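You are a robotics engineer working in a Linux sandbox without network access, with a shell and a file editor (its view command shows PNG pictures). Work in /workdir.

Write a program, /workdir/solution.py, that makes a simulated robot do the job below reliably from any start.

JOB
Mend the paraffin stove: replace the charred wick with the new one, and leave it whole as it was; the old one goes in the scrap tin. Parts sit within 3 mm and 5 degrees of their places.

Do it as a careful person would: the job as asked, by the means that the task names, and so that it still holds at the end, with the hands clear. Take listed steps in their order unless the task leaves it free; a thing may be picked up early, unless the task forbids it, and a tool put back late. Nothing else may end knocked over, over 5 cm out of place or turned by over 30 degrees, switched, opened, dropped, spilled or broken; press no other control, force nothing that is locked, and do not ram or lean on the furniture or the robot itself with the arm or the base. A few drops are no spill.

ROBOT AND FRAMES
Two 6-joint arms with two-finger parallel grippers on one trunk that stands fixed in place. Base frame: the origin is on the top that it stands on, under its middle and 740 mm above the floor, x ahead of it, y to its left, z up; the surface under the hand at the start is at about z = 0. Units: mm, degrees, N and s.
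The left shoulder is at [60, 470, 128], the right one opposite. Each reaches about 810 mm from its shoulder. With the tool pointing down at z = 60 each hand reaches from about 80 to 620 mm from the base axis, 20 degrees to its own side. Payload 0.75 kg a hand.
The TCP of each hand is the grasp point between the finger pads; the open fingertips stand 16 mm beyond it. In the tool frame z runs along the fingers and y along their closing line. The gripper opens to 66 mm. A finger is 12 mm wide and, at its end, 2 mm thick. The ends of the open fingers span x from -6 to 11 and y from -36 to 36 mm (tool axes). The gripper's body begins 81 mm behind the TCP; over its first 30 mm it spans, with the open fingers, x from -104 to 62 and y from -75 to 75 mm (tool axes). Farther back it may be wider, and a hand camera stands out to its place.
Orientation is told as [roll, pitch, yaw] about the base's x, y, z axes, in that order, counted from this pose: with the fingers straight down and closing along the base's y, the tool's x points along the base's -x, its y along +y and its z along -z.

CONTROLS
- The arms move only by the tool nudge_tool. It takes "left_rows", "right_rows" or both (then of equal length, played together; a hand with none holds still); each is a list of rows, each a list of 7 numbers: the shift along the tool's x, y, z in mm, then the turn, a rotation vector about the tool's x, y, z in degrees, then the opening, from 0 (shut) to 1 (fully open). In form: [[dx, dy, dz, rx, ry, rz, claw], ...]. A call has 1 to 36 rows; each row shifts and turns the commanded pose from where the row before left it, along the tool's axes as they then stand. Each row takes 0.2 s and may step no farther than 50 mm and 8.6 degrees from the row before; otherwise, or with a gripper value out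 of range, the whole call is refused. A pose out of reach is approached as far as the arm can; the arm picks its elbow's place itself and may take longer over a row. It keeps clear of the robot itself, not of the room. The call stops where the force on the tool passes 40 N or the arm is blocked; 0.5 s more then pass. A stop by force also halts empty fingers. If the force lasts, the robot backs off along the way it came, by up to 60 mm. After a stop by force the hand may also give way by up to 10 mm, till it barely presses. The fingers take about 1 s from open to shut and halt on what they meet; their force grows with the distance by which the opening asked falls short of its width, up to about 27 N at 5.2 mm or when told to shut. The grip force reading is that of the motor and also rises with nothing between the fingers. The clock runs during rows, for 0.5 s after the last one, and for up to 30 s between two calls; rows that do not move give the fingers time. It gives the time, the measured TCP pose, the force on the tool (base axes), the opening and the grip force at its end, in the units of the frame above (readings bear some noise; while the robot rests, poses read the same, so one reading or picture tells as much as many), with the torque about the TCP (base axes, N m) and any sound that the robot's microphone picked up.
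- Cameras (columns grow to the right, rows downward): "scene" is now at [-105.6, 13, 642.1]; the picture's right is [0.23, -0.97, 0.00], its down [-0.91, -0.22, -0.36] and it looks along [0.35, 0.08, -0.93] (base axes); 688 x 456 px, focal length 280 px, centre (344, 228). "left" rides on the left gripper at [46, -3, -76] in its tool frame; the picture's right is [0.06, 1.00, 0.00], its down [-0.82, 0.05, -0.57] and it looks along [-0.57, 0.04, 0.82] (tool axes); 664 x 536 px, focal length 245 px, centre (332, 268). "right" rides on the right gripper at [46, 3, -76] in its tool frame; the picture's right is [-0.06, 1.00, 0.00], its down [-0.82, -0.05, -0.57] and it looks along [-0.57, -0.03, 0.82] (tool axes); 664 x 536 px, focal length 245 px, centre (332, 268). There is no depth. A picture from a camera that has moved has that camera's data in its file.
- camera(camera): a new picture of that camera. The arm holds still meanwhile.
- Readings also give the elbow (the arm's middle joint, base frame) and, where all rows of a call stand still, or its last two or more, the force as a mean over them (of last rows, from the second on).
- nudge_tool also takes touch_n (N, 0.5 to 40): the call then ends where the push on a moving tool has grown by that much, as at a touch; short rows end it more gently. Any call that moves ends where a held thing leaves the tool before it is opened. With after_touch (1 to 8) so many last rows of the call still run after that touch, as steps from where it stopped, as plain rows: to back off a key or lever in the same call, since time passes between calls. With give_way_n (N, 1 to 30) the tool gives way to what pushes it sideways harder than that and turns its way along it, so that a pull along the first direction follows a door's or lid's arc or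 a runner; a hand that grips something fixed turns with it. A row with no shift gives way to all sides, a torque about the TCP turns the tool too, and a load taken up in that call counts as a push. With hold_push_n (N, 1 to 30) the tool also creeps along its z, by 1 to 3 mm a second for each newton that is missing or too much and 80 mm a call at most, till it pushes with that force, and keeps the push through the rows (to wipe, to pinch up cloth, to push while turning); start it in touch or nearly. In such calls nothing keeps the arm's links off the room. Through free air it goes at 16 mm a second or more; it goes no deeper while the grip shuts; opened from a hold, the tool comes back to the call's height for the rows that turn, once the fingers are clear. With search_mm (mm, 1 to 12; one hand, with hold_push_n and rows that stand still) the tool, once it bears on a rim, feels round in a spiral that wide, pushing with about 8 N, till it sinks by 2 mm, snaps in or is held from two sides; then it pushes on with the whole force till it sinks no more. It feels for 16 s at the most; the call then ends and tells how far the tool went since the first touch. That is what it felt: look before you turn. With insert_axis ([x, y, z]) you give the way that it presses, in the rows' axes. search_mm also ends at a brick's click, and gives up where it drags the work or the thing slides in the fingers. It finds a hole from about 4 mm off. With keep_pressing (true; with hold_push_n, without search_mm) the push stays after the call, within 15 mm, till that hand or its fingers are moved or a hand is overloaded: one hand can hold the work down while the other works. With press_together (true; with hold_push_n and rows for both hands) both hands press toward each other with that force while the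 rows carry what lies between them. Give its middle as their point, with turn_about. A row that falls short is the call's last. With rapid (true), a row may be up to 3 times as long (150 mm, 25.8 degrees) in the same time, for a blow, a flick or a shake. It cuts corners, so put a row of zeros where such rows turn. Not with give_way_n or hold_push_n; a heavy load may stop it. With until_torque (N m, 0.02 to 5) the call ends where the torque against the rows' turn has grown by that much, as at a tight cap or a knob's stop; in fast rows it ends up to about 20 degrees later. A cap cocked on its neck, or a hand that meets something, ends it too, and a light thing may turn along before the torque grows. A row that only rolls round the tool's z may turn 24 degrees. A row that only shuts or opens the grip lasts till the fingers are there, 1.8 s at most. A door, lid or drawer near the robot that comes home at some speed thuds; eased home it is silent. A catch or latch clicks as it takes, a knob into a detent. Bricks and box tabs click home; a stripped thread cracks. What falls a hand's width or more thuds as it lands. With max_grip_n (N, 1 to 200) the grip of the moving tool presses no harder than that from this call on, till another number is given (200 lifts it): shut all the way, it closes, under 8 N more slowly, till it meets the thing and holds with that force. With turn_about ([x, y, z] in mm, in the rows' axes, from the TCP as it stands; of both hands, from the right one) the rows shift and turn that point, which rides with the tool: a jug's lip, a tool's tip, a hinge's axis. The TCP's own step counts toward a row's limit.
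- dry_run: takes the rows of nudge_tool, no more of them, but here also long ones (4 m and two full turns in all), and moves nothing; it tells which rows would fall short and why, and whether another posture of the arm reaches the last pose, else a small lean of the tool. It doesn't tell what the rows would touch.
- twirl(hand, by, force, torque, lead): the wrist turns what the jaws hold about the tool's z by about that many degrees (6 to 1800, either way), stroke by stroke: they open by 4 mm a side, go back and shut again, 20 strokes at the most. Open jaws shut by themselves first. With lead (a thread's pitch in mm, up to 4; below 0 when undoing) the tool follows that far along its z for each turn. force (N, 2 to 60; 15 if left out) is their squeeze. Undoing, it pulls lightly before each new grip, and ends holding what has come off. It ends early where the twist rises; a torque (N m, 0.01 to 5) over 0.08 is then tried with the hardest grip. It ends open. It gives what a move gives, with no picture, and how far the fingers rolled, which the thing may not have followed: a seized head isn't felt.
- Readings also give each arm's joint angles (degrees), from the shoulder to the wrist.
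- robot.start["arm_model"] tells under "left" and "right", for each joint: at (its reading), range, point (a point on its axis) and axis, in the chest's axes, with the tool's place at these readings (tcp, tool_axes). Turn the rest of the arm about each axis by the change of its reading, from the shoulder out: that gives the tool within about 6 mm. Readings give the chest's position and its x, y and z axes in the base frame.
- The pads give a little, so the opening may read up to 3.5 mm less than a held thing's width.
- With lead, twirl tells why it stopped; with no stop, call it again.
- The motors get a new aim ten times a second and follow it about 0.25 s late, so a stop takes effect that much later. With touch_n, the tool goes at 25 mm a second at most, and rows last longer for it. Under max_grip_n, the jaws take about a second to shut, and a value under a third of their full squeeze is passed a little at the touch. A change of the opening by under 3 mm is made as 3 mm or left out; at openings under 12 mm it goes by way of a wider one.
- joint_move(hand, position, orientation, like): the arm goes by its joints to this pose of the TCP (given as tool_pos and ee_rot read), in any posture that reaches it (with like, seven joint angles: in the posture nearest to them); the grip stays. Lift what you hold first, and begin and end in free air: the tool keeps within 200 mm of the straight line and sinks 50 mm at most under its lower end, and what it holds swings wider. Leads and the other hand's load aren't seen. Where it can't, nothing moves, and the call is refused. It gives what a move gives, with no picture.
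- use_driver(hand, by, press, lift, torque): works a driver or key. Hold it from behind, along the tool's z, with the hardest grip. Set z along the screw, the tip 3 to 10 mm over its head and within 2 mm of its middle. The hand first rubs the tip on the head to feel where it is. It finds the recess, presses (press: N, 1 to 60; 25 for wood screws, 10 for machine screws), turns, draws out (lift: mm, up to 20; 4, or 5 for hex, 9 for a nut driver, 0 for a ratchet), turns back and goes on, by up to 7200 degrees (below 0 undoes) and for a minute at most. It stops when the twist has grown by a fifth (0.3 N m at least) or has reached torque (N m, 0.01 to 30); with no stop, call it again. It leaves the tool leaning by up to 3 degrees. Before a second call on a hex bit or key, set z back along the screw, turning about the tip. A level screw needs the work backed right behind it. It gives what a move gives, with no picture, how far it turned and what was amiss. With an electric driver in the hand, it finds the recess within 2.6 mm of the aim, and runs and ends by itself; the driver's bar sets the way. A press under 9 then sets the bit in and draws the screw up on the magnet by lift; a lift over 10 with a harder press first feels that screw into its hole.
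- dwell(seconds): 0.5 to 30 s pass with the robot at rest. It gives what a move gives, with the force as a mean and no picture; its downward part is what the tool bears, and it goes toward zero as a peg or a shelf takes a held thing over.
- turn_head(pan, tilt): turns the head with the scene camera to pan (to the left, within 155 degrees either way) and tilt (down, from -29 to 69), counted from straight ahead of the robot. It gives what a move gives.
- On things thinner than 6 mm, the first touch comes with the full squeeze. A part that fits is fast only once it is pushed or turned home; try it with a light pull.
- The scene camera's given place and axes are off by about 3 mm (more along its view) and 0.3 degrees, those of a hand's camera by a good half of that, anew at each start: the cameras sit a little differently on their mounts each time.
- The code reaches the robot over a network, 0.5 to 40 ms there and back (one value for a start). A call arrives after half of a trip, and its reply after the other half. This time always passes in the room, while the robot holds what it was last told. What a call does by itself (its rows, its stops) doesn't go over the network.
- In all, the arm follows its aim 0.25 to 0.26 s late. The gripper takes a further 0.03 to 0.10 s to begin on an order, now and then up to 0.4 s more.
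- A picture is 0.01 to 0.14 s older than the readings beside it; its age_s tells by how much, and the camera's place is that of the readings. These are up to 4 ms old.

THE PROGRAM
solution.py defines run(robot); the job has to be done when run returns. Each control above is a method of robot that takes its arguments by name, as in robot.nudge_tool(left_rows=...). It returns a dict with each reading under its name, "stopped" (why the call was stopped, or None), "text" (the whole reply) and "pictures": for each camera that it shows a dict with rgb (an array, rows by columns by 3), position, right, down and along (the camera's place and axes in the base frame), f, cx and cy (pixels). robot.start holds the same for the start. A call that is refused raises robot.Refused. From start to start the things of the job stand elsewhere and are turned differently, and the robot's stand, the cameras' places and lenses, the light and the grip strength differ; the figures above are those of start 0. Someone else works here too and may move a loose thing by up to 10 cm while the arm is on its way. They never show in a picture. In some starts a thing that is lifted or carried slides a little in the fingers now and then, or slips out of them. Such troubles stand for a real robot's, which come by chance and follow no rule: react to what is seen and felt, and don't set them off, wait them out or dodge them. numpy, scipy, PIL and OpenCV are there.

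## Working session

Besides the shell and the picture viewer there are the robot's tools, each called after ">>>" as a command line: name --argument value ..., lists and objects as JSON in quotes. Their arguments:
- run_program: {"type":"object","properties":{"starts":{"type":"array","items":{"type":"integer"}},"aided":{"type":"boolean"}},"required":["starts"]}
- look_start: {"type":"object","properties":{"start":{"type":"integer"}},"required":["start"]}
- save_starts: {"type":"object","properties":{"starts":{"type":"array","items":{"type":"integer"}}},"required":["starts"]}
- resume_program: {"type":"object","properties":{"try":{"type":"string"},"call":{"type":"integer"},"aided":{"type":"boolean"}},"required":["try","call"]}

Start 0 reads:
time: 0.0
left_tool_pos: [276.7, 313.9, 387.6]
left_ee_rot: [0.4, 0.5, -0.1]
left_contact_force: [0.3, 0.3, 0.7]
left_torque: [-0.05, -0.06, -0.01]
left_finger_gap: 66.0
left_gripper_force: 0.0
left_joint angles: [35.8, -9.0, 0.0, 68.2, 0.0, 121.5, 35.6]
left_elbow: [70.0, 463.0, 433.9]
right_tool_pos: [300.5, -469.4, 324.4]
right_ee_rot: [0.1, 0.7, 0.0]
right_contact_force: [0.1, 0.0, 0.2]
right_torque: [0.0, 0.03, -0.02]
right_finger_gap: 66.0
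right_gripper_force: 0.1
right_joint angles: [0.1, -19.1, 0.0, 91.0, 0.1, 108.9, 0.0]
right_elbow: [18.1, -470.0, 431.0]
chest position: [-0.1, -0.2, 127.9]
chest axes: [[1.0, 0.0, 0.0], [0.0, 1.0, 0.0], [0.0, 0.0, 1.0]]
head pan, tilt: [13.5, 68.8]
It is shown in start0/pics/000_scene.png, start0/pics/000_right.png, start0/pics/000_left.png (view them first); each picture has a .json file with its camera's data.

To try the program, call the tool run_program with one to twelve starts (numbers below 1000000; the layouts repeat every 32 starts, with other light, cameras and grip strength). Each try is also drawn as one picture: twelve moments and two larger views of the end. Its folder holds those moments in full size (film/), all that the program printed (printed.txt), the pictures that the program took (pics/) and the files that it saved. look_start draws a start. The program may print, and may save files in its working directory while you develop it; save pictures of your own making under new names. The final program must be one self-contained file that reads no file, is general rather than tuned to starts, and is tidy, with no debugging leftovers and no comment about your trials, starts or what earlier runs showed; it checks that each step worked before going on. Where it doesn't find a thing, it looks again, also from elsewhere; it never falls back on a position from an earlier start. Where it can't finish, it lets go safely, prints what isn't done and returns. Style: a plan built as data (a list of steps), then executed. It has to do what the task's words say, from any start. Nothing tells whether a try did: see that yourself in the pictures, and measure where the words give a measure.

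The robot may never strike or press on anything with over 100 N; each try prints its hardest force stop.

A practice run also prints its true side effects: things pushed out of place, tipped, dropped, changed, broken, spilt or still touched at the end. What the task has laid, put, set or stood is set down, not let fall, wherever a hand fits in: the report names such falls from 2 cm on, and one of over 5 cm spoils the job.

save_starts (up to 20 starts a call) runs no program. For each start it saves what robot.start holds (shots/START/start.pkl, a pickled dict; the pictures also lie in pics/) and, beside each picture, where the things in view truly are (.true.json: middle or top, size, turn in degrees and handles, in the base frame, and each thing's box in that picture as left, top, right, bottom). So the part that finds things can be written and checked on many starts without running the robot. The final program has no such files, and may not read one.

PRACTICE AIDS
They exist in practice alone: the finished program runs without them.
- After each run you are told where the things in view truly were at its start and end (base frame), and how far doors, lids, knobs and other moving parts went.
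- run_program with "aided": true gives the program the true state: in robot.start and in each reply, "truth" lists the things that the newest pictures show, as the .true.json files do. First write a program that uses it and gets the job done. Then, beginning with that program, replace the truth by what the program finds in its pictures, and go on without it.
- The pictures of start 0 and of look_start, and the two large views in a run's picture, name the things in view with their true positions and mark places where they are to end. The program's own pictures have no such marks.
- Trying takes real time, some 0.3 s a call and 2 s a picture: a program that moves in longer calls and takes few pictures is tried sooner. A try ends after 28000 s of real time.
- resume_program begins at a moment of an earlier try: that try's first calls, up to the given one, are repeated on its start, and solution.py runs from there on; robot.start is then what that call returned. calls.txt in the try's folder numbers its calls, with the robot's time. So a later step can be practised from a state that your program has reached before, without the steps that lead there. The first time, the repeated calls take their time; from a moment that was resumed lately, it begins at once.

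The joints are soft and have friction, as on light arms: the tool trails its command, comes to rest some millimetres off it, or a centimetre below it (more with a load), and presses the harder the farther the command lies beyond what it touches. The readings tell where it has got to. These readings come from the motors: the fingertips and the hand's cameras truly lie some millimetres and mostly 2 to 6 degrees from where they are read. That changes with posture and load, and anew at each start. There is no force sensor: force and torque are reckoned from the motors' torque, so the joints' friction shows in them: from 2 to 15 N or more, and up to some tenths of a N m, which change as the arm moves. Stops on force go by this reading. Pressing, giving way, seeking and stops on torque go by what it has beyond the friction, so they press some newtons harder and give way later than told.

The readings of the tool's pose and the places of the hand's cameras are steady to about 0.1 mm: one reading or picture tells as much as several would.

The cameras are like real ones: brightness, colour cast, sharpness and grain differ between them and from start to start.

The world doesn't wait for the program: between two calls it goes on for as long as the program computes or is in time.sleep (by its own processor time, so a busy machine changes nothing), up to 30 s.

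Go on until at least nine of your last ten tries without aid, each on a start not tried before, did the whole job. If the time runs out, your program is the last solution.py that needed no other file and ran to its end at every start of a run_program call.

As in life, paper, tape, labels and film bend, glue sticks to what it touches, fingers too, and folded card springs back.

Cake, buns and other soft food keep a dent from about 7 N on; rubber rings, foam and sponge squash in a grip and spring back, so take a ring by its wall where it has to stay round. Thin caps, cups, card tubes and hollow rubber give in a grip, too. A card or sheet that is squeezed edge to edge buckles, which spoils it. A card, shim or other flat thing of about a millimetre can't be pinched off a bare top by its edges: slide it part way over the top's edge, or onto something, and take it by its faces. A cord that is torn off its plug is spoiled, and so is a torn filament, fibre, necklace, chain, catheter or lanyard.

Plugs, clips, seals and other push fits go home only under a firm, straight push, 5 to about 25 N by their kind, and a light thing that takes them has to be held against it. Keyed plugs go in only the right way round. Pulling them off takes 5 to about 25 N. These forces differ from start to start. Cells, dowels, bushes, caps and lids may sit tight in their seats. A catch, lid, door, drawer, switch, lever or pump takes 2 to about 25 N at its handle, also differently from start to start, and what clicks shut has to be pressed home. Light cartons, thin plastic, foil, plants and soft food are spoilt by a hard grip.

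```bash
cd /workdir && ls -laR . | head -50 && cat start0/pics/*.json
```

```text
.:
total 16
drwxr-xr-x  4 agent agent 4096 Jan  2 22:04 .
drwxr-xr-x 22 root  root  4096 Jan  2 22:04 ..
drwxr-xr-x  2 agent agent 4096 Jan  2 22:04 pics
drwxr-xr-x  3 agent agent 4096 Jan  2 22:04 start0

./pics:
total 8
drwxr-xr-x 2 agent agent 4096 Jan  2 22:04 .
drwxr-xr-x 4 agent agent 4096 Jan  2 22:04 ..

./start0:
total 12
drwxr-xr-x 3 agent agent 4096 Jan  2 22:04 .
drwxr-xr-x 4 agent agent 4096 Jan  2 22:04 ..
drwxr-xr-x 2 agent agent 4096 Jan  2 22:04 pics

./start0/pics:
total 1252
drwxr-xr-x 2 agent agent   4096 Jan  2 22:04 .
drwxr-xr-x 3 agent agent   4096 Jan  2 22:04 ..
-rw-r--r-- 1 agent agent    195 Jan  1  1970 000_left.json
-rw-r--r-- 1 agent agent 359531 Jan  1  1970 000_left.png
-rw-r--r-- 1 agent agent    197 Jan  1  1970 000_right.json
-rw-r--r-- 1 agent agent 435168 Jan  1  1970 000_right.png
-rw-r--r-- 1 agent agent    194 Jan  1  1970 000_scene.json
-rw-r--r-- 1 agent agent 461888 Jan  1  1970 000_scene.png
{"position": [230.6, 310.8, 465.3], "right": [-0.0588, 0.9983, 0.0076], "down": [0.8221, 0.0441, 0.5676], "along": [0.5663, 0.0396, -0.8232], "f": 245.0, "cx": 332.0, "cy": 268.0, "age_s": 0.073}{"position": [253.9, -465.9, 401.4], "right": [0.0593, 0.9982, 0.0008], "down": [0.8243, -0.0494, 0.5641], "along": [0.5631, -0.0329, -0.8257], "f": 245.0, "cx": 332.0, "cy": 268.0, "age_s": 0.077}{"position": [-105.6, 13.0, 642.1], "right": [0.2332, -0.9724, 0.0], "down": [-0.9063, -0.2174, -0.3624], "along": [0.3524, 0.0845, -0.932], "f": 279.9, "cx": 344.0, "cy": 228.0, "age_s": 0.069}
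```

View /workdir/start0/pics/000_scene.png

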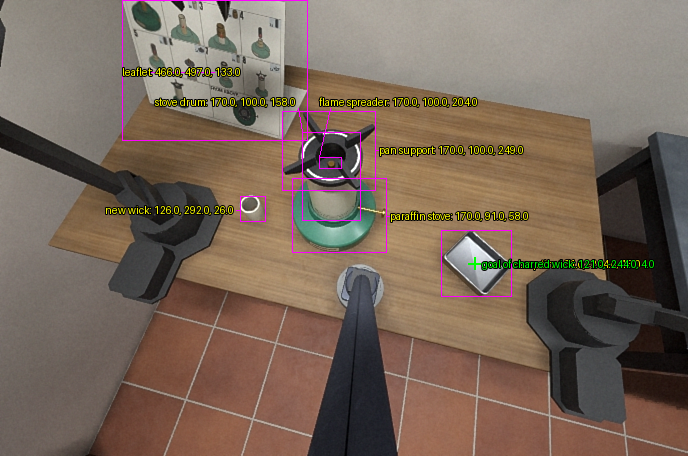

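View /workdir/start0/pics/000_right.png

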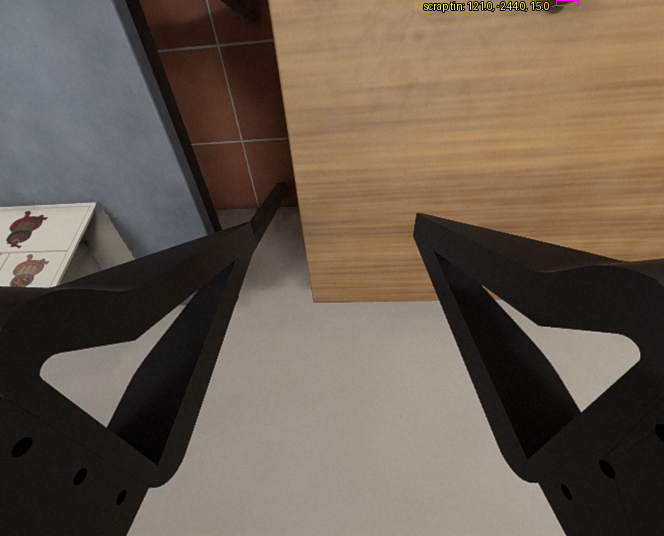

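View /workdir/start0/pics/000_left.png

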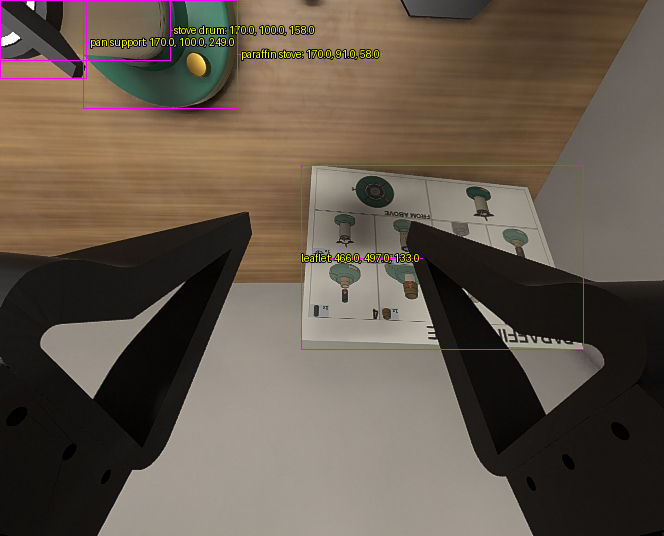

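>>> save_starts --starts '[0,1,2,3,4,5,6,7,8,9,10,11,12,13,14,15,16,17,18,19]'

```text
shots/0: start.pkl, pics/000_scene.true.json, pics/000_right.true.json, pics/000_left.true.json
shots/1: start.pkl, pics/000_scene.true.json, pics/000_right.true.json, pics/000_left.true.json
shots/2: start.pkl, pics/000_scene.true.json, pics/000_right.true.json, pics/000_left.true.json
shots/3: start.pkl, pics/000_scene.true.json, pics/000_right.true.json, pics/000_left.true.json
shots/4: start.pkl, pics/000_scene.true.json, pics/000_right.true.json, pics/000_left.true.json
shots/5: start.pkl, pics/000_scene.true.json, pics/000_right.true.json, pics/000_left.true.json
shots/6: start.pkl, pics/000_scene.true.json, pics/000_right.true.json, pics/000_left.true.json
shots/7: start.pkl, pics/000_scene.true.json, pics/000_right.true.json, pics/000_left.true.json
shots/8: start.pkl, pics/000_scene.true.json, pics/000_right.true.json, pics/000_left.true.json
shots/9: start.pkl, pics/000_scene.true.json, pics/000_right.true.json, pics/000_left.true.json
shots/10: start.pkl, pics/000_scene.true.json, pics/000_right.true.json, pics/000_left.true.json
shots/11: start.pkl, pics/000_scene.true.json, pics/000_right.true.json, pics/000_left.true.json
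shots/12: start.pkl, pics/000_scene.true.json, pics/000_right.true.json, pics/000_left.true.json
shots/13: start.pkl, pics/000_scene.true.json, pics/000_right.true.json, pics/000_left.true.json
shots/14: start.pkl, pics/000_scene.true.json, pics/000_right.true.json, pics/000_left.true.json
shots/15: start.pkl, pics/000_scene.true.json, pics/000_right.true.json, pics/000_left.true.json
shots/16: start.pkl, pics/000_scene.true.json, pics/000_right.true.json, pics/000_left.true.json
shots/17: start.pkl, pics/000_scene.true.json, pics/000_right.true.json, pics/000_left.true.json
shots/18: start.pkl, pics/000_scene.true.json, pics/000_right.true.json, pics/000_left.true.json
shots/19: start.pkl, pics/000_scene.true.json, pics/000_right.true.json, pics/000_left.true.json
```

>>> look_start --start 1

```text
time: 0.0
left_tool_pos: [300.5, 469.8, 324.4]
left_ee_rot: [0.1, 0.7, 0.1]
left_contact_force: [0.3, 1.3, -0.5]
left_torque: [-0.02, 0.01, -0.05]
left_finger_gap: 66.1
left_gripper_force: 0.0
left_joint angles: [0.1, -19.1, 0.0, 91.0, -0.2, 108.9, 0.2]
left_elbow: [18.0, 469.8, 431.0]
right_tool_pos: [300.6, -469.9, 324.8]
right_ee_rot: [0.0, 0.7, -0.1]
right_contact_force: [0.2, 0.4, -0.6]
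right_torque: [0.03, -0.03, 0.01]
right_finger_gap: 66.1
right_gripper_force: 0.0
right_joint angles: [0.0, -19.1, 0.0, 91.0, 0.0, 108.9, 0.1]
right_elbow: [17.9, -470.0, 430.8]
chest position: [-0.0, -0.3, 127.8]
chest axes: [[1.0, 0.0, 0.0], [0.0, 1.0, 0.0], [0.0, 0.0, 1.0]]
head pan, tilt: [-0.7, 68.1]
pictures: runs/002_start1/pics/000_scene.png, runs/002_start1/pics/000_right.png, runs/002_start1/pics/000_left.png
```

```bash
cd /workdir && cat shots/0/pics/000_scene.true.json; echo; python3 -c "
import pickle
d=pickle.load(open('shots/0/start.pkl','rb'))
for k,v in d.items():
    if k=='pictures':
        for kk,vv in v.items(): print(kk,{a:(b if a!='rgb' else b.shape) for a,b in vv.items()})
    else: print(k,repr(v))
"; nproc; free -g; python3 -V; python3 -c "import cv2,scipy,numpy;print(cv2.__version__,scipy.__version__,numpy.__version__)"; pip list 2>/dev/null
```

```text
{"time_s": 0.0, "things": [{"name": "new wick", "centre": [126.0, 292.0, 26.0], "size": [45.0, 45.0, 52.0], "yaw": 65.0, "tilt": 0, "foot_top_z": [0.0, 52.0], "box": [240, 196, 265, 221]}, {"name": "flame spreader", "centre": [170.0, 100.0, 204.0], "size": [57.0, 57.0, 33.0], "yaw": -90.0, "tilt": 0, "foot_top_z": [187.0, 220.0], "box": [319, 157, 341, 168]}, {"name": "stove drum", "centre": [170.0, 100.0, 158.0], "size": [98.0, 98.0, 172.0], "yaw": -90.0, "tilt": 0, "foot_top_z": [72.0, 244.0], "box": [302, 132, 360, 220]}, {"name": "pan support", "centre": [170.0, 100.0, 249.0], "size": [126.0, 126.0, 34.0], "yaw": -90.0, "tilt": 0, "foot_top_z": [232.0, 266.0], "box": [282, 111, 375, 190]}, {"name": "stove scrap", "top": [121.0, -244.0, 4.0], "size": [114.0, 94.0], "yaw": -124.0}, {"name": "leaflet", "centre": [466.0, 497.0, 133.0], "size": [420.0, 193.0, 265.0], "yaw": -95.0, "tilt": 0,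 "foot_top_z": [0.0, 265.0], "box": [122, 0, 307, 140]}, {"name": "paraffin stove", "centre": [170.0, 91.0, 58.0], "size": [218.0, 200.0, 116.0], "yaw": -90.0, "tilt": 0, "foot_top_z": [0.0, 116.0], "box": [292, 178, 386, 252]}, {"name": "scrap tin", "centre": [121.0, -244.0, 15.0], "size": [120.0, 100.0, 30.0], "yaw": -124.0, "tilt": 0, "foot_top_z": [0.0, 30.0], "box": [441, 230, 511, 296]}]}
stopped None
text 'time: 0.0\nleft_tool_pos: [276.7, 313.9, 387.6]\nleft_ee_rot: [0.4, 0.5, -0.1]\nleft_contact_force: [0.3, 0.3, 0.7]\nleft_torque: [-0.05, -0.06, -0.01]\nleft_finger_gap: 66.0\nleft_gripper_force: 0.0\nleft_joint angles: [35.8, -9.0, 0.0, 68.2, 0.0, 121.5, 35.6]\nleft_elbow: [70.0, 463.0, 433.9]\nright_tool_pos: [300.5, -469.4, 324.4]\nright_ee_rot: [0.1, 0.7, 0.0]\nright_contact_force: [0.1, 0.0, 0.2]\nright_torque: [0.0, 0.03, -0.02]\nright_finger_gap: 66.0\nright_gripper_force: 0.1\nright_joint angles: [0.1, -19.1, 0.0, 91.0, 0.1, 108.9, 0.0]\nright_elbow: [18.1, -470.0, 431.0]\nchest position: [-0.1, -0.2, 127.9]\nchest axes: [[1.0, 0.0, 0.0], [0.0, 1.0, 0.0], [0.0, 0.0, 1.0]]\nhead pan, tilt: [13.5, 68.8]'
time 0.0
left_tool_pos [276.7, 313.9, 387.6]
left_ee_rot [0.4, 0.5, -0.1]
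left_contact_force [0.3, 0.3, 0.7]
left_torque [-0.05, -0.06, -0.01]
left_finger_gap 66.0
left_gripper_force 0.0
left_joint angles [35.8, -9.0, 0.0, 68.2, 0.0, 121.5, 35.6]
left_elbow [70.0, 463.0, 433.9]
right_tool_pos [300.5, -469.4, 324.4]
right_ee_rot [0.1, 0.7, 0.0]
right_contact_force [0.1, 0.0, 0.2]
right_torque [0.0, 0.03, -0.02]
right_finger_gap 66.0
right_gripper_force 0.1
right_joint angles [0.1, -19.1, 0.0, 91.0, 0.1, 108.9, 0.0]
right_elbow [18.1, -470.0, 431.0]
chest position [-0.1, -0.2, 127.9]
chest axes [[1.0, 0.0, 0.0], [0.0, 1.0, 0.0], [0.0, 0.0, 1.0]]
head pan, tilt [13.5, 68.8]
scene {'position': array([-105.6,   13. ,  642.1]), 'right': array([ 0.2332, -0.9724,  0.    ]), 'down': array([-0.9063, -0.2174, -0.3624]), 'along': array([ 0.3524,  0.0845, -0.932 ]), 'f': 279.9, 'cx': 344.0, 'cy': 228.0, 'age_s': 0.069, 'rgb': (456, 688, 3)}
right {'position': array([ 253.9, -465.9,  401.4]), 'right': array([5.930e-02, 9.982e-01, 8.000e-04]), 'down': array([ 0.8243, -0.0494,  0.5641]), 'along': array([ 0.5631, -0.0329, -0.8257]), 'f': 245.0, 'cx': 332.0, 'cy': 268.0, 'age_s': 0.077, 'rgb': (536, 664, 3)}
left {'position': array([230.6, 310.8, 465.3]), 'right': array([-0.0588,  0.9983,  0.0076]), 'down': array([0.8221, 0.0441, 0.5676]), 'along': array([ 0.5663,  0.0396, -0.8232]), 'f': 245.0, 'cx': 332.0, 'cy': 268.0, 'age_s': 0.073, 'rgb': (536, 664, 3)}
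arm_model {'left': {'at': [35.77, -9.0, 0.0, 68.18, -0.03, 121.51, 35.64], 'range': [[-175.0, 175.0], [-104.0, 70.0], [0.0, 0.0], [2.0, 178.0], [-175.0, 175.0], [-105.0, 126.0], [-175.0, 175.0]], 'point': [[60.0, 470.0, -48.0], [60.0, 470.0, 0.0], [60.0, 470.0, 0.0], [69.7, 463.0, 305.7], [209.0, 362.6, 408.1], [278.7, 312.4, 459.3], [277.7, 313.2, 354.6]], 'axis': [[0.0, 0.0, -1.0], [0.5846, 0.8113, 0.0], [0.0, 0.0, 0.0], [0.5846, 0.8113, 0.0], [-0.6968, 0.502, -0.5123], [0.5843, 0.8115, 0.0005], [0.0096, -0.0075, 0.9999]], 'slides': [False, False, False, False, False, False, False], 'tcp': [276.9, 313.9, 259.6], 'tool_axes': [[-1.0, 0.0012, 0.0088], [0.0013, 1.0, 0.0075], [-0.0088, 0.0075, -0.9999]]}, 'right': {'at': [0.05, -19.12, 0.0, 91.01, 0.11, 108.88, 0.03], 'range': [[-175.0, 175.0], [-104.0, 70.0], [0.0, 0.0], [2.0, 178.0], [-175.0, 175.0], [-105.0, 126.0], [-175.0, 175.0]], 'point': [[60.0, -470.0, -48.0], [60.0, -470.0, 0.0], [60.0, -470.0, 0.0], [18.0, -470.0, 303.0], [208.1, -469.9, 365.2], [303.1, -469.8, 396.2], [301.7, -469.6, 291.5]], 'axis': [[0.0, 0.0, 1.0], [-0.0009, 1.0, 0.0], [0.0, 0.0, 0.0], [-0.0009, 1.0, 0.0], [0.9505, 0.0009, 0.3109], [-0.0015, 1.0, 0.0019], [-0.0134, 0.0018, -0.9999]], 'slides': [False, False, False, False, False, False, False], 'tcp': [300.5, -469.4, 196.5], 'tool_axes': [[-0.9999, -0.0002, 0.0126], [-0.0002, 1.0, 0.0018], [-0.0126, 0.0018, -0.9999]]}}
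2
               total        used        free      shared  buff/cache   available
Mem:               3           0           3           0           0           3
Swap:              0           0           0
Python 3.13.15
4.12.0 1.16.1 2.3.5
```

View /workdir/runs/002_start1/pics/000_scene.png

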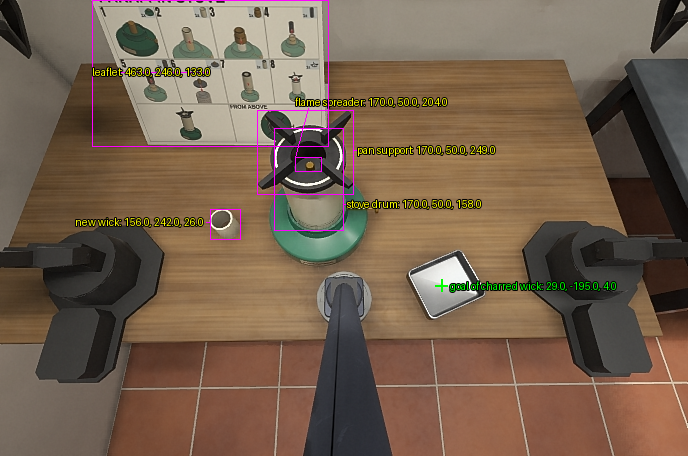

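>>> save_starts --starts '[20,21,22,23,24,25,26,27,28,29,30,31]'

```text
shots/20: start.pkl, pics/000_scene.true.json, pics/000_right.true.json, pics/000_left.true.json
shots/21: start.pkl, pics/000_scene.true.json, pics/000_right.true.json, pics/000_left.true.json
shots/22: start.pkl, pics/000_scene.true.json, pics/000_right.true.json, pics/000_left.true.json
shots/23: start.pkl, pics/000_scene.true.json, pics/000_right.true.json, pics/000_left.true.json
shots/24: start.pkl, pics/000_scene.true.json, pics/000_right.true.json, pics/000_left.true.json
shots/25: start.pkl, pics/000_scene.true.json, pics/000_right.true.json, pics/000_left.true.json
shots/26: start.pkl, pics/000_scene.true.json, pics/000_right.true.json, pics/000_left.true.json
shots/27: start.pkl, pics/000_scene.true.json, pics/000_right.true.json, pics/000_left.true.json
shots/28: start.pkl, pics/000_scene.true.json, pics/000_right.true.json, pics/000_left.true.json
shots/29: start.pkl, pics/000_scene.true.json, pics/000_right.true.json, pics/000_left.true.json
shots/30: start.pkl, pics/000_scene.true.json, pics/000_right.true.json, pics/000_left.true.json
shots/31: start.pkl, pics/000_scene.true.json, pics/000_right.true.json, pics/000_left.true.json
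```

```bash
cd /workdir && cat > lay.py <<'E'
import json,pickle,numpy as np,cv2
ims=[]
for s in range(32):
    t=json.load(open(f'shots/{s}/pics/000_scene.true.json'))['things']
    d=pickle.load(open(f'shots/{s}/start.pkl','rb'))
    print(s,'L',d['left_tool_pos'],'R',d['right_tool_pos'],d['head pan, tilt'],d['chest position'],d['pictures']['scene']['position'],d['pictures']['scene']['f'])
    for x in t:
        if x['name']!='stove scrap': print('    ',x['name'],x.get('centre'),x['size'],x['yaw'],x.get('foot_top_z'))
    ims.append(d['pictures']['scene']['rgb'])
for k in range(4):
    rows=[np.hstack(ims[k*8+r*2:k*8+r*2+2]) for r in range(4)]
    cv2.imwrite(f'pics/sheet{k}.png',np.vstack(rows)[:,:,::-1])
E
python3 lay.py | head -120
```

```text
0 L [276.7, 313.9, 387.6] R [300.5, -469.4, 324.4] [13.5, 68.8] [-0.1, -0.2, 127.9] [-105.6   13.   642.1] 279.9
     new wick [126.0, 292.0, 26.0] [45.0, 45.0, 52.0] 65.0 [0.0, 52.0]
     flame spreader [170.0, 100.0, 204.0] [57.0, 57.0, 33.0] -90.0 [187.0, 220.0]
     stove drum [170.0, 100.0, 158.0] [98.0, 98.0, 172.0] -90.0 [72.0, 244.0]
     pan support [170.0, 100.0, 249.0] [126.0, 126.0, 34.0] -90.0 [232.0, 266.0]
     leaflet [466.0, 497.0, 133.0] [420.0, 193.0, 265.0] -95.0 [0.0, 265.0]
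     paraffin stove [170.0, 91.0, 58.0] [218.0, 200.0, 116.0] -90.0 [0.0, 116.0]
     scrap tin [121.0, -244.0, 15.0] [120.0, 100.0, 30.0] -124.0 [0.0, 30.0]
1 L [300.5, 469.8, 324.4] R [300.6, -469.9, 324.8] [-0.7, 68.1] [-0.0, -0.3, 127.8] [-103.2   -0.7  642.9] 324.5
     new wick [156.0, 242.0, 26.0] [45.0, 45.0, 52.0] 136.0 [0.0, 52.0]
     flame spreader [170.0, 50.0, 204.0] [57.0, 57.0, 33.0] -90.0 [187.0, 220.0]
     stove drum [170.0, 50.0, 158.0] [98.0, 98.0, 172.0] -90.0 [72.0, 244.0]
     pan support [170.0, 50.0, 249.0] [126.0, 126.0, 34.0] -90.0 [232.0, 266.0]
     leaflet [463.0, 246.0, 133.0] [420.0, 193.0, 265.0] -91.0 [0.0, 265.0]
2 L [270.9, 419.2, 387.3] R [300.5, -470.0, 324.6] [22.1, 67.5] [-0.1, -0.2, 128.0] [-106.7   21.6  643.4] 328.0
     new wick [2.0, 251.0, 26.0] [45.0, 45.0, 52.0] 83.0 [0.0, 52.0]
     flame spreader [170.0, 100.0, 204.0] [57.0, 57.0, 33.0] -90.0 [187.0, 220.0]
     stove drum [170.0, 100.0, 158.0] [98.0, 98.0, 172.0] -90.0 [72.0, 244.0]
     pan support [170.0, 100.0, 249.0] [126.0, 126.0, 34.0] -90.0 [232.0, 266.0]
     leaflet [452.0, 446.0, 133.0] [420.0, 193.0, 265.0] -71.0 [0.0, 265.0]
3 L [300.3, 470.0, 324.4] R [300.8, -469.8, 324.7] [-6.0, 67.6] [-0.1, -0.0, 128.1] [-102.9   -5.9  643.4] 350.1
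     new wick [35.0, 255.0, 26.0] [45.0, 45.0, 52.0] -141.0 [0.0, 52.0]
     flame spreader [170.0, 0.0, 204.0] [57.0, 57.0, 33.0] -90.0 [187.0, 220.0]
     stove drum [170.0, 0.0, 158.0] [98.0, 98.0, 172.0] -90.0 [72.0, 244.0]
     pan support [170.0, 0.0, 249.0] [126.0, 126.0, 34.0] -90.0 [232.0, 266.0]
     leaflet [501.0, 213.0, 133.0] [420.0, 193.0, 265.0] -85.0 [0.0, 265.0]
4 L [277.2, 365.0, 387.4] R [300.5, -470.0, 324.8] [-8.8, 51.2] [-0.0, 0.0, 127.9] [-85.1 -11.6 662.6] 258.4
     new wick [163.0, 335.0, 26.0] [45.0, 45.0, 52.0] -128.0 [0.0, 52.0]
     flame spreader [170.0, 100.0, 204.0] [57.0, 57.0, 33.0] -90.0 [187.0, 220.0]
     stove drum [170.0, 100.0, 158.0] [98.0, 98.0, 172.0] -90.0 [72.0, 244.0]
     pan support [170.0, 100.0, 249.0] [126.0, 126.0, 34.0] -90.0 [232.0, 266.0]
     leaflet [451.0, 387.0, 133.0] [420.0, 193.0, 265.0] -72.0 [0.0, 265.0]
     scrap tin [161.0, -265.0, 15.0] [120.0, 100.0, 30.0] -73.0 [0.0, 30.0]
5 L [267.1, 322.6, 387.0] R [300.7, -469.8, 324.9] [-13.4, 63.5] [0.0, -0.1, 128.1] [-99.2 -14.5 647.5] 355.5
     new wick [99.0, 265.0, 26.0] [45.0, 45.0, 52.0] -70.0 [0.0, 52.0]
     flame spreader [170.0, 100.0, 204.0] [57.0, 57.0, 33.0] -90.0 [187.0, 220.0]
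     stove drum [170.0, 100.0, 158.0] [98.0, 98.0, 172.0] -90.0 [72.0, 244.0]
     pan support [170.0, 100.0, 249.0] [126.0, 126.0, 34.0] -90.0 [232.0, 266.0]
     leaflet [464.0, 300.0, 133.0] [420.0, 193.0, 265.0] -100.0 [0.0, 265.0]
     paraffin stove [170.0, 91.0, 58.0] [218.0, 200.0, 116.0] -90.0 [0.0, 116.0]
6 L [264.0, 381.9, 387.1] R [300.4, -470.4, 324.6] [-5.9, 67.5] [0.1, -0.2, 128.0] [-102.8   -5.9  643.5] 328.2
     new wick [109.0, 280.0, 26.0] [45.0, 45.0, 52.0] 131.0 [0.0, 52.0]
     flame spreader [170.0, 100.0, 204.0] [57.0, 57.0, 33.0] -90.0 [187.0, 220.0]
     stove drum [170.0, 100.0, 158.0] [98.0, 98.0, 172.0] -90.0 [72.0, 244.0]
     pan support [170.0, 100.0, 249.0] [126.0, 126.0, 34.0] -90.0 [232.0, 266.0]
     leaflet [409.0, 424.0, 133.0] [420.0, 193.0, 265.0] -95.0 [0.0, 265.0]
7 L [300.3, 469.8, 324.3] R [300.7, -469.2, 324.7] [-7.1, 62.5] [-0.0, -0.0, 128.1] [-96.8  -7.9 648.7] 265.4
     new wick [200.0, 203.0, 26.0] [45.0, 45.0, 52.0] 82.0 [0.0, 52.0]
     flame spreader [170.0, 0.0, 204.0] [57.0, 57.0, 33.0] -90.0 [187.0, 220.0]
     stove drum [170.0, 0.0, 158.0] [98.0, 98.0, 172.0] -90.0 [72.0, 244.0]
     pan support [170.0, 0.0, 249.0] [126.0, 126.0, 34.0] -90.0 [232.0, 266.0]
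     leaflet [455.0, 323.0, 133.0] [420.0, 193.0, 265.0] -74.0 [0.0, 265.0]
     scrap tin [83.0, -262.0, 15.0] [120.0, 100.0, 30.0] -52.0 [0.0, 30.0]
8 L [293.0, 299.8, 387.0] R [300.6, -469.8, 324.3] [-8.3, 66.5] [-0.0, -0.0, 128.0] [-101.7   -8.5  644.5] 262.5
     new wick [13.0, 307.0, 26.0] [45.0, 45.0, 52.0] 23.0 [0.0, 52.0]
     flame spreader [170.0, 50.0, 204.0] [57.0, 57.0, 33.0] -90.0 [187.0, 220.0]
     stove drum [170.0, 50.0, 158.0] [98.0, 98.0, 172.0] -90.0 [72.0, 244.0]
     pan support [170.0, 50.0, 249.0] [126.0, 126.0, 34.0] -90.0 [232.0, 266.0]
     leaflet [457.0, 367.0, 133.0] [420.0, 193.0, 265.0] -108.0 [0.0, 265.0]
     paraffin stove [170.0, 41.0, 58.0] [218.0, 200.0, 116.0] -90.0 [0.0, 116.0]
9 L [300.0, 469.7, 324.1] R [300.3, -469.9, 324.7] [1.6, 64.6] [0.0, -0.1, 128.0] [-98.8   1.7 646.4] 295.6
     new wick [205.0, 190.0, 26.0] [45.0, 45.0, 52.0] 94.0 [0.0, 52.0]
     flame spreader [170.0, 50.0, 204.0] [57.0, 57.0, 33.0] -90.0 [187.0, 220.0]
     stove drum [170.0, 50.0, 158.0] [98.0, 98.0, 172.0] -90.0 [72.0, 244.0]
     pan support [170.0, 50.0, 249.0] [126.0, 126.0, 34.0] -90.0 [232.0, 266.0]
     leaflet [459.0, 354.0, 133.0] [420.0, 193.0, 265.0] -76.0 [0.0, 265.0]
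10 L [233.8, 347.0, 387.6] R [300.4, -469.3, 324.7] [28.4, 65.8] [0.0, -0.2, 127.9] [-107.6   28.3  645.1] 265.6
     new wick [39.0, 288.0, 26.0] [45.0, 45.0, 52.0] -133.0 [0.0, 52.0]
     flame spreader [170.0, 100.0, 204.0] [57.0, 57.0, 33.0] -90.0 [187.0, 220.0]
     stove drum [170.0, 100.0, 158.0] [98.0, 98.0, 172.0] -90.0 [72.0, 244.0]
     pan support [170.0, 100.0, 249.0] [126.0, 126.0, 34.0] -90.0 [232.0, 266.0]
     leaflet [426.0, 427.0, 133.0] [420.0, 193.0, 265.0] -99.0 [0.0, 265.0]
     paraffin stove [170.0, 91.0, 58.0] [218.0, 200.0, 116.0] -90.0 [0.0, 116.0]
11 L [300.5, 470.4, 324.7] R [300.6, -469.7, 324.2] [-12.0, 57.8] [0.0, 0.0, 128.1] [-92.4 -14.4 654.2] 347.4
     new wick [117.0, 145.0, 26.0] [45.0, 45.0, 52.0] 74.0 [0.0, 52.0]
     flame spreader [170.0, 0.0, 204.0] [57.0, 57.0, 33.0] -90.0 [187.0, 220.0]
     stove drum [170.0, 0.0, 158.0] [98.0, 98.0, 172.0] -90.0 [72.0, 244.0]
     pan support [170.0, 0.0, 249.0] [126.0, 126.0, 34.0] -90.0 [232.0, 266.0]
     leaflet [468.0, 336.0, 133.0] [420.0, 193.0, 265.0] -76.0 [0.0, 265.0]
     scrap tin [102.0, -240.0, 15.0] [120.0, 100.0, 30.0] -109.0 [0.0, 30.0]
12 L [278.9, 312.4, 386.7] R [300.4, -470.6, 324.3] [-0.7, 67.1] [0.1, 0.2, 128.0] [-101.9   -0.7  643.8] 357.4
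     new wick [9.0, 218.0, 26.0] [45.0, 45.0, 52.0] 179.0 [0.0, 52.0]
     flame spreader [170.0, 100.0, 204.0] [57.0, 57.0, 33.0] -90.0 [187.0, 220.0]
     stove drum [170.0, 100.0, 158.0] [98.0, 98.0, 172.0] -90.0 [72.0, 244.0]
     pan support [170.0, 100.0, 249.0] [126.0, 126.0, 34.0] -90.0 [232.0, 266.0]
     leaflet [465.0, 444.0, 133.0] [420.0, 193.0, 265.0] -80.0 [0.0, 265.0]
     paraffin stove [170.0, 91.0, 58.0] [218.0, 200.0, 116.0] -90.0 [0.0, 116.0]
13 L [300.5, 470.4, 324.5] R [300.1, -469.9, 324.3] [-13.5, 64.0] [0.0, 0.1, 128.0] [-99.8 -14.5 647.1] 300.7
     new wick [38.0, 152.0, 26.0] [45.0, 45.0, 52.0] -84.0 [0.0, 52.0]
     flame spreader [170.0, 0.0, 204.0] [57.0, 57.0, 33.0] -90.0 [187.0, 220.0]
     stove drum [170.0, 0.0, 158.0] [98.0, 98.0, 172.0] -90.0 [72.0, 244.0]
     pan support [170.0, 0.0, 249.0] [126.0, 126.0, 34.0] -90.0 [232.0, 266.0]
     leaflet [419.0, 382.0, 133.0] [420.0, 193.0, 265.0] -85.0 [0.0, 265.0]
14 L [291.8, 300.7, 387.2] R [300.6, -469.3, 324.3] [-8.9, 57.1] [-0.1, -0.0, 128.1] [-91.  -10.8 655. ] 328.9
     new wick [183.0, 285.0, 26.0] [45.0, 45.0, 52.0] -157.0 [0.0, 52.0]
     flame spreader [170.0, 100.0, 204.0] [57.0, 57.0, 33.0] -90.0 [187.0, 220.0]
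     stove drum [170.0, 100.0, 158.0] [98.0, 98.0, 172.0] -90.0 [72.0, 244.0]
     pan support [170.0, 100.0, 249.0] [126.0, 126.0, 34.0] -90.0 [232.0, 266.0]
     leaflet [406.0, 478.0, 133.0] [420.0, 193.0, 265.0] -74.0 [0.0, 265.0]
     scrap tin [142.0, -279.0, 15.0] [120.0, 100.0, 30.0] -117.0 [0.0, 30.0]
     paraffin stove [170.0, 91.0, 58.0] [218.0, 200.0, 116.0] -90.0 [0.0, 116.0]
15 L [270.6, 320.0, 387.0] R [300.6, -469.8, 324.6] [-1.0, 67.7] [-0.1, -0.0, 128.1] [-102.7   -0.9  643.2] 345.2
     new wick [51.0, 279.0, 26.0] [45.0, 45.0, 52.0] -122.0 [0.0, 52.0]
     flame spreader [170.0, 100.0, 204.0] [57.0, 57.0, 33.0] -90.0 [187.0, 220.0]
     stove drum [170.0, 100.0, 158.0] [98.0, 98.0, 172.0] -90.0 [72.0, 244.0]
     pan support [170.0, 100.0, 249.0] [126.0, 126.0, 34.0] -90.0 [232.0, 266.0]
     leaflet [452.0, 393.0, 133.0] [420.0, 193.0, 265.0] -81.0 [0.0, 265.0]
     paraffin stove [170.0, 91.0, 58.0] [218.0, 200.0, 116.0] -90.0 [0.0, 116.0]
16 L [280.3, 311.0, 387.0] R [300.4, -469.0, 324.9] [-2.0, 66.1] [0.1, 0.1, 128.1] [-100.8   -2.   644.9] 348.4
     new wick [35.0, 267.0, 26.0] [45.0, 45.0, 52.0] -151.0 [0.0, 52.0]
     flame spreader [170.0, 100.0, 204.0] [57.0, 57.0, 33.0] -90.0 [187.0, 220.0]
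     stove drum [170.0, 100.0, 158.0] [98.0, 98.0, 172.0] -90.0 [72.0, 244.0]
     pan support [170.0, 100.0, 249.0] [126.0, 126.0, 34.0] -90.0 [232.0, 266.0]
     leaflet [385.0, 458.0, 133.0] [420.0, 193.0, 265.0] -107.0 [0.0, 265.0]
     paraffin stove [170.0, 91.0, 58.0] [218.0, 200.0, 116.0] -90.0 [0.0, 116.0]
17 L [300.6, 469.8, 324.8] R [300.4, -469.7, 324.5] [5.6, 57.2] [-0.1, -0.1, 127.8] [-90.6   6.8 654.9] 279.0
     new wick [21.0, 210.0, 26.0] [45.0, 45.0, 52.0] -65.0 [0.0, 52.0]
     flame spreader [170.0, 0.0, 204.0] [57.0, 57.0, 33.0] -90.0 [187.0, 220.0]
     stove drum [170.0, 0.0, 158.0] [98.0, 98.0, 172.0] -90.0 [72.0, 244.0]
     pan support [170.0, 0.0, 249.0] [126.0, 126.0, 34.0] -90.0 [232.0, 266.0]Exception ignored on flushing sys.stdout:
BrokenPipeError: [Errno 32] Broken pipe
```

View /workdir/pics/sheet0.png

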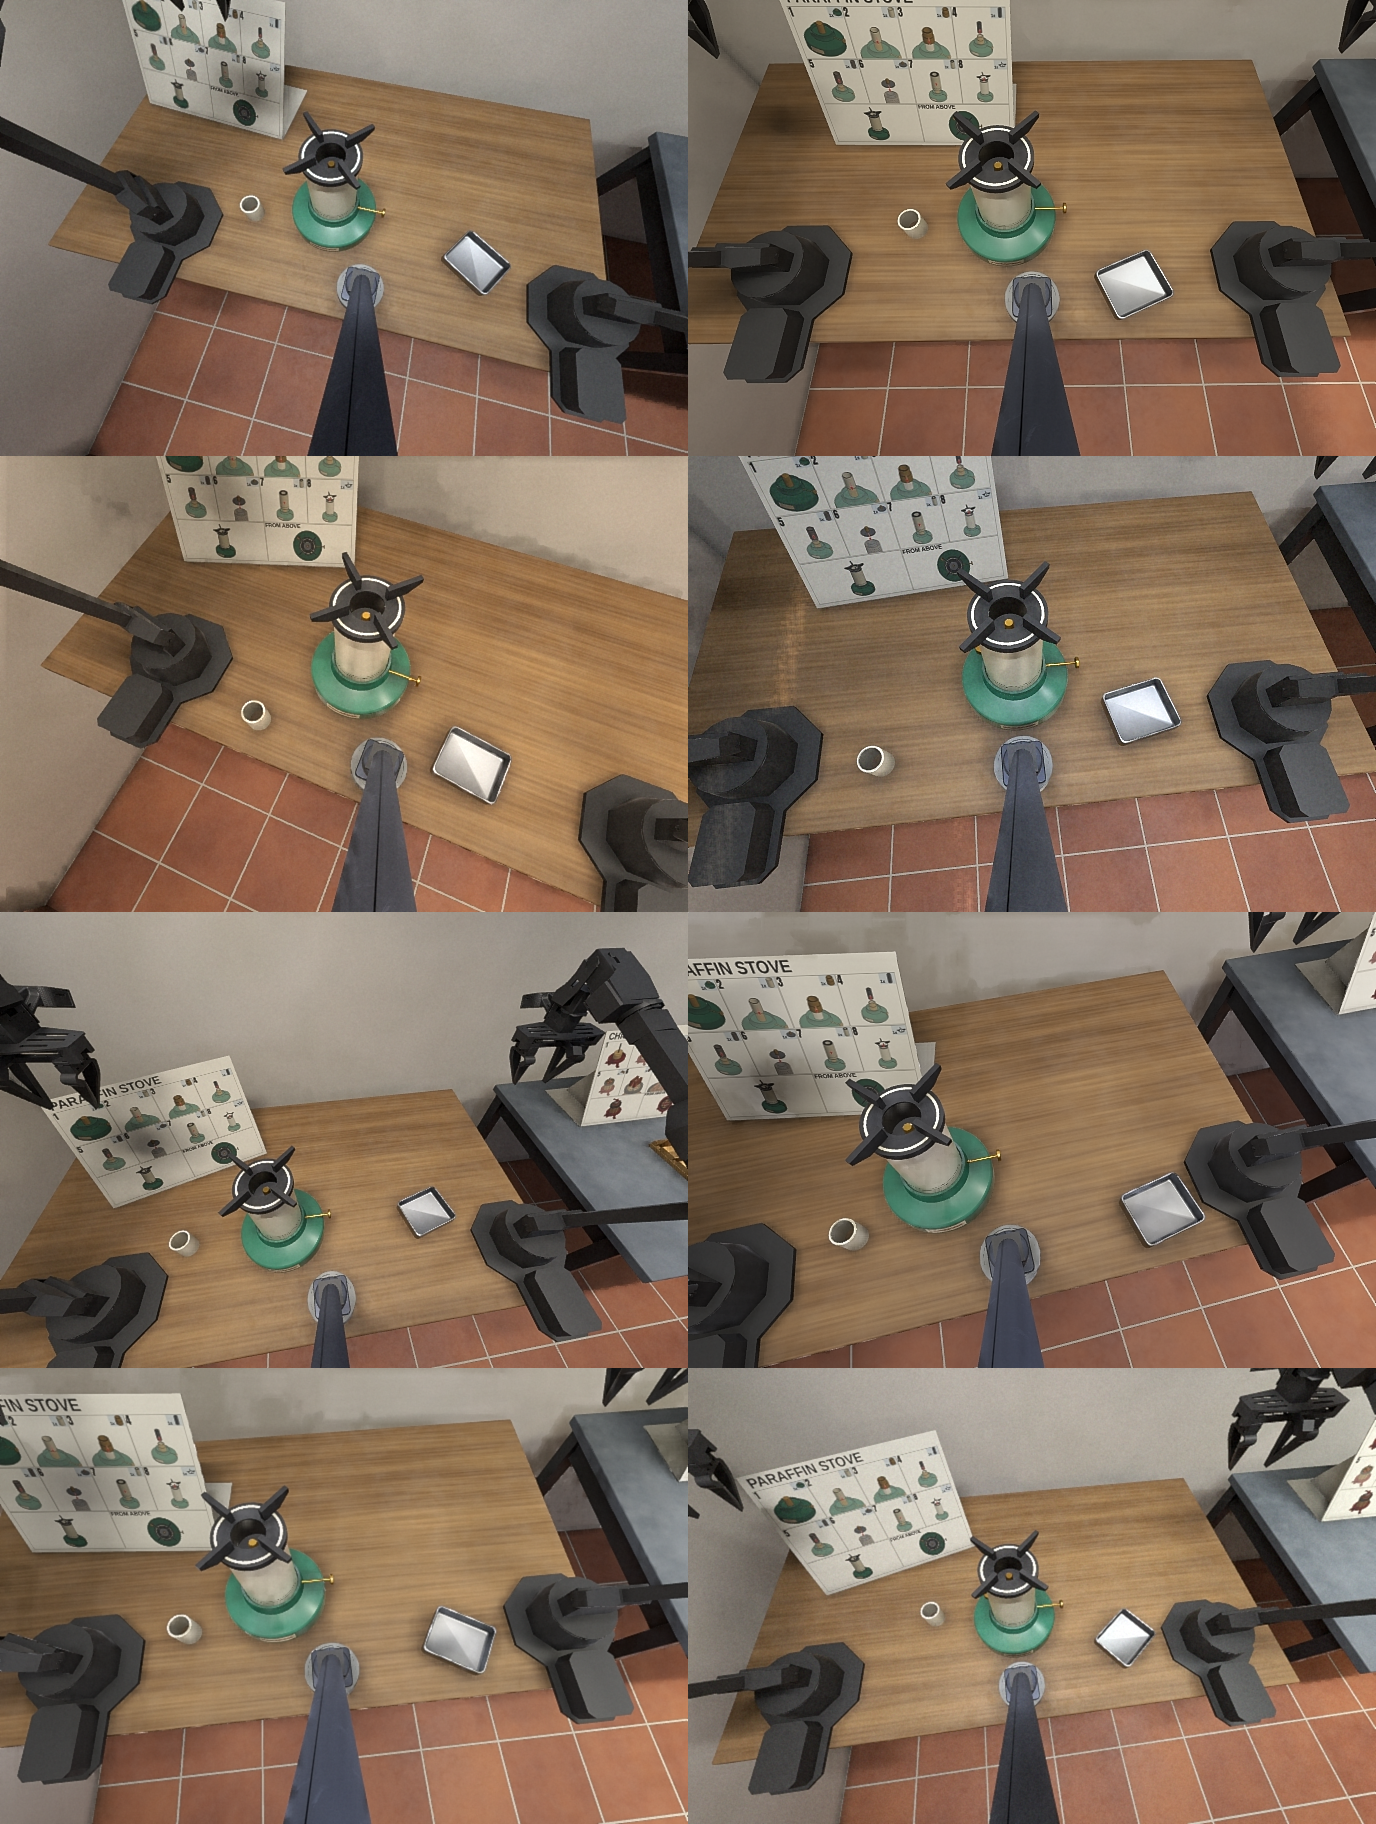

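```bash
cd /workdir && python3 - <<'E'
import json,pickle,numpy as np
for s in range(32):
    t={}
    for c in ['scene','left','right']:
        for x in json.load(open(f'shots/{s}/pics/000_{c}.true.json'))['things']: t[x['name']]=x
    d=pickle.load(open(f'shots/{s}/start.pkl','rb'))
    g=lambda n:(t[n].get('centre') or t[n].get('top'))[:2]+[t[n]['yaw']] if n in t else None
    print(s,'drum',g('stove drum'),'wick',g('new wick'),'tin',g('stove scrap'),'leaf',g('leaflet'),[n for n in t if n not in ('stove drum','new wick','stove scrap','leaflet','scrap tin','paraffin stove','pan support','flame spreader')],d['pictures']['left']['f'],d['left_tool_pos'],d['right_tool_pos'])
E
```

```text
0 drum [170.0, 100.0, -90.0] wick [126.0, 292.0, 65.0] tin [121.0, -244.0, -124.0] leaf [466.0, 497.0, -95.0] [] 245.0 [276.7, 313.9, 387.6] [300.5, -469.4, 324.4]
1 drum [170.0, 50.0, -90.0] wick [156.0, 242.0, 136.0] tin [29.0, -195.0, -68.0] leaf [463.0, 246.0, -91.0] [] 245.0 [300.5, 469.8, 324.4] [300.6, -469.9, 324.8]
2 drum [170.0, 100.0, -90.0] wick [2.0, 251.0, 83.0] tin [70.0, -158.0, -98.0] leaf [452.0, 446.0, -71.0] [] 245.0 [270.9, 419.2, 387.3] [300.5, -470.0, 324.6]
3 drum [170.0, 0.0, -90.0] wick [35.0, 255.0, -141.0] tin [81.0, -226.0, -78.0] leaf [501.0, 213.0, -85.0] [] 245.0 [300.3, 470.0, 324.4] [300.8, -469.8, 324.7]
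4 drum [170.0, 100.0, -90.0] wick [163.0, 335.0, -128.0] tin [161.0, -265.0, -73.0] leaf [451.0, 387.0, -72.0] [] 245.0 [277.2, 365.0, 387.4] [300.5, -470.0, 324.8]
5 drum [170.0, 100.0, -90.0] wick [99.0, 265.0, -70.0] tin [21.0, -281.0, -79.0] leaf [464.0, 300.0, -100.0] [] 245.0 [267.1, 322.6, 387.0] [300.7, -469.8, 324.9]
6 drum [170.0, 100.0, -90.0] wick [109.0, 280.0, 131.0] tin [37.0, -252.0, -120.0] leaf [409.0, 424.0, -95.0] [] 245.0 [264.0, 381.9, 387.1] [300.4, -470.4, 324.6]
7 drum [170.0, 0.0, -90.0] wick [200.0, 203.0, 82.0] tin [83.0, -262.0, -52.0] leaf [455.0, 323.0, -74.0] [] 245.0 [300.3, 469.8, 324.3] [300.7, -469.2, 324.7]
8 drum [170.0, 50.0, -90.0] wick [13.0, 307.0, 23.0] tin [42.0, -258.0, -77.0] leaf [457.0, 367.0, -108.0] [] 245.0 [293.0, 299.8, 387.0] [300.6, -469.8, 324.3]
9 drum [170.0, 50.0, -90.0] wick [205.0, 190.0, 94.0] tin [60.0, -248.0, -126.0] leaf [459.0, 354.0, -76.0] [] 245.0 [300.0, 469.7, 324.1] [300.3, -469.9, 324.7]
10 drum [170.0, 100.0, -90.0] wick [39.0, 288.0, -133.0] tin [76.0, -143.0, -50.0] leaf [426.0, 427.0, -99.0] [] 245.0 [233.8, 347.0, 387.6] [300.4, -469.3, 324.7]
11 drum [170.0, 0.0, -90.0] wick [117.0, 145.0, 74.0] tin [102.0, -240.0, -109.0] leaf [468.0, 336.0, -76.0] [] 245.0 [300.5, 470.4, 324.7] [300.6, -469.7, 324.2]
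12 drum [170.0, 100.0, -90.0] wick [9.0, 218.0, 179.0] tin [60.0, -169.0, -100.0] leaf [465.0, 444.0, -80.0] [] 245.0 [278.9, 312.4, 386.7] [300.4, -470.6, 324.3]
13 drum [170.0, 0.0, -90.0] wick [38.0, 152.0, -84.0] tin [9.0, -265.0, -92.0] leaf [419.0, 382.0, -85.0] [] 245.0 [300.5, 470.4, 324.5] [300.1, -469.9, 324.3]
14 drum [170.0, 100.0, -90.0] wick [183.0, 285.0, -157.0] tin [142.0, -279.0, -117.0] leaf [406.0, 478.0, -74.0] [] 245.0 [291.8, 300.7, 387.2] [300.6, -469.3, 324.3]
15 drum [170.0, 100.0, -90.0] wick [51.0, 279.0, -122.0] tin [83.0, -172.0, -105.0] leaf [452.0, 393.0, -81.0] [] 245.0 [270.6, 320.0, 387.0] [300.6, -469.8, 324.6]
16 drum [170.0, 100.0, -90.0] wick [35.0, 267.0, -151.0] tin [57.0, -238.0, -63.0] leaf [385.0, 458.0, -107.0] [] 245.0 [280.3, 311.0, 387.0] [300.4, -469.0, 324.9]
17 drum [170.0, 0.0, -90.0] wick [21.0, 210.0, -65.0] tin [74.0, -277.0, -106.0] leaf [478.0, 199.0, -92.0] [] 245.0 [300.6, 469.8, 324.8] [300.4, -469.7, 324.5]
18 drum [170.0, 100.0, -90.0] wick [9.0, 291.0, -138.0] tin [117.0, -297.0, -104.0] leaf [394.0, 464.0, -88.0] [] 245.0 [286.3, 306.0, 387.1] [300.3, -470.2, 324.5]
19 drum [170.0, 100.0, -90.0] wick [187.0, 262.0, 176.0] tin [50.0, -246.0, -123.0] leaf [455.0, 497.0, -90.0] [] 245.0 [278.7, 313.0, 387.0] [300.9, -469.6, 324.5]
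20 drum [170.0, 0.0, -90.0] wick [177.0, 205.0, 154.0] tin [112.0, -239.0, -75.0] leaf [402.0, 396.0, -97.0] [] 245.0 [300.4, 469.6, 324.3] [300.6, -469.7, 324.7]
21 drum [170.0, 100.0, -90.0] wick [31.0, 258.0, -79.0] tin [157.0, -179.0, -75.0] leaf [426.0, 513.0, -92.0] [] 245.0 [271.3, 318.9, 387.4] [300.3, -470.6, 324.6]
22 drum [170.0, 100.0, -90.0] wick [115.0, 296.0, -136.0] tin [170.0, -220.0, -116.0] leaf [476.0, 344.0, -101.0] [] 245.0 [238.2, 344.5, 387.1] [300.6, -470.9, 325.0]
23 drum [170.0, 100.0, -90.0] wick [88.0, 301.0, 138.0] tin [141.0, -276.0, -89.0] leaf [457.0, 312.0, -82.0] [] 245.0 [258.1, 330.1, 387.2] [300.4, -470.0, 324.5]
24 drum [170.0, 100.0, -90.0] wick [92.0, 251.0, -85.0] tin [101.0, -241.0, -84.0] leaf [473.0, 448.0, -103.0] [] 245.0 [280.8, 373.8, 387.0] [300.3, -469.9, 324.4]
25 drum [170.0, 0.0, -90.0] wick [95.0, 240.0, -51.0] tin [87.0, -268.0, -96.0] leaf [387.0, 354.0, -84.0] [] 245.0 [300.3, 469.7, 324.6] [300.6, -470.3, 324.2]
26 drum [170.0, 0.0, -90.0] wick [5.0, 171.0, -158.0] tin [147.0, -235.0, -102.0] leaf [420.0, 301.0, -99.0] [] 245.0 [300.8, 470.2, 325.2] [300.3, -470.2, 324.4]
27 drum [170.0, 100.0, -90.0] wick [17.0, 204.0, -109.0] tin [145.0, -133.0, -83.0] leaf [439.0, 409.0, -94.0] [] 245.0 [273.9, 316.7, 387.3] [300.6, -470.3, 325.0]
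28 drum [170.0, 100.0, -90.0] wick [136.0, 258.0, 86.0] tin [36.0, -216.0, -75.0] leaf [471.0, 417.0, -81.0] [] 245.0 [243.3, 341.0, 387.6] [300.4, -470.0, 324.3]
29 drum [170.0, 50.0, -90.0] wick [67.0, 229.0, 128.0] tin [59.0, -203.0, -92.0] leaf [377.0, 395.0, -97.0] [] 245.0 [300.5, 470.6, 324.1] [300.4, -469.8, 324.4]
30 drum [170.0, 100.0, -90.0] wick [2.0, 312.0, -117.0] tin [76.0, -218.0, -64.0] leaf [411.0, 462.0, -108.0] [] 245.0 [236.1, 346.2, 387.8] [300.3, -470.1, 324.8]
31 drum [170.0, 50.0, -90.0] wick [105.0, 263.0, -99.0] tin [135.0, -208.0, -108.0] leaf [397.0, 326.0, -91.0] [] 245.0 [263.1, 236.9, 386.6] [300.9, -469.6, 324.7]
```

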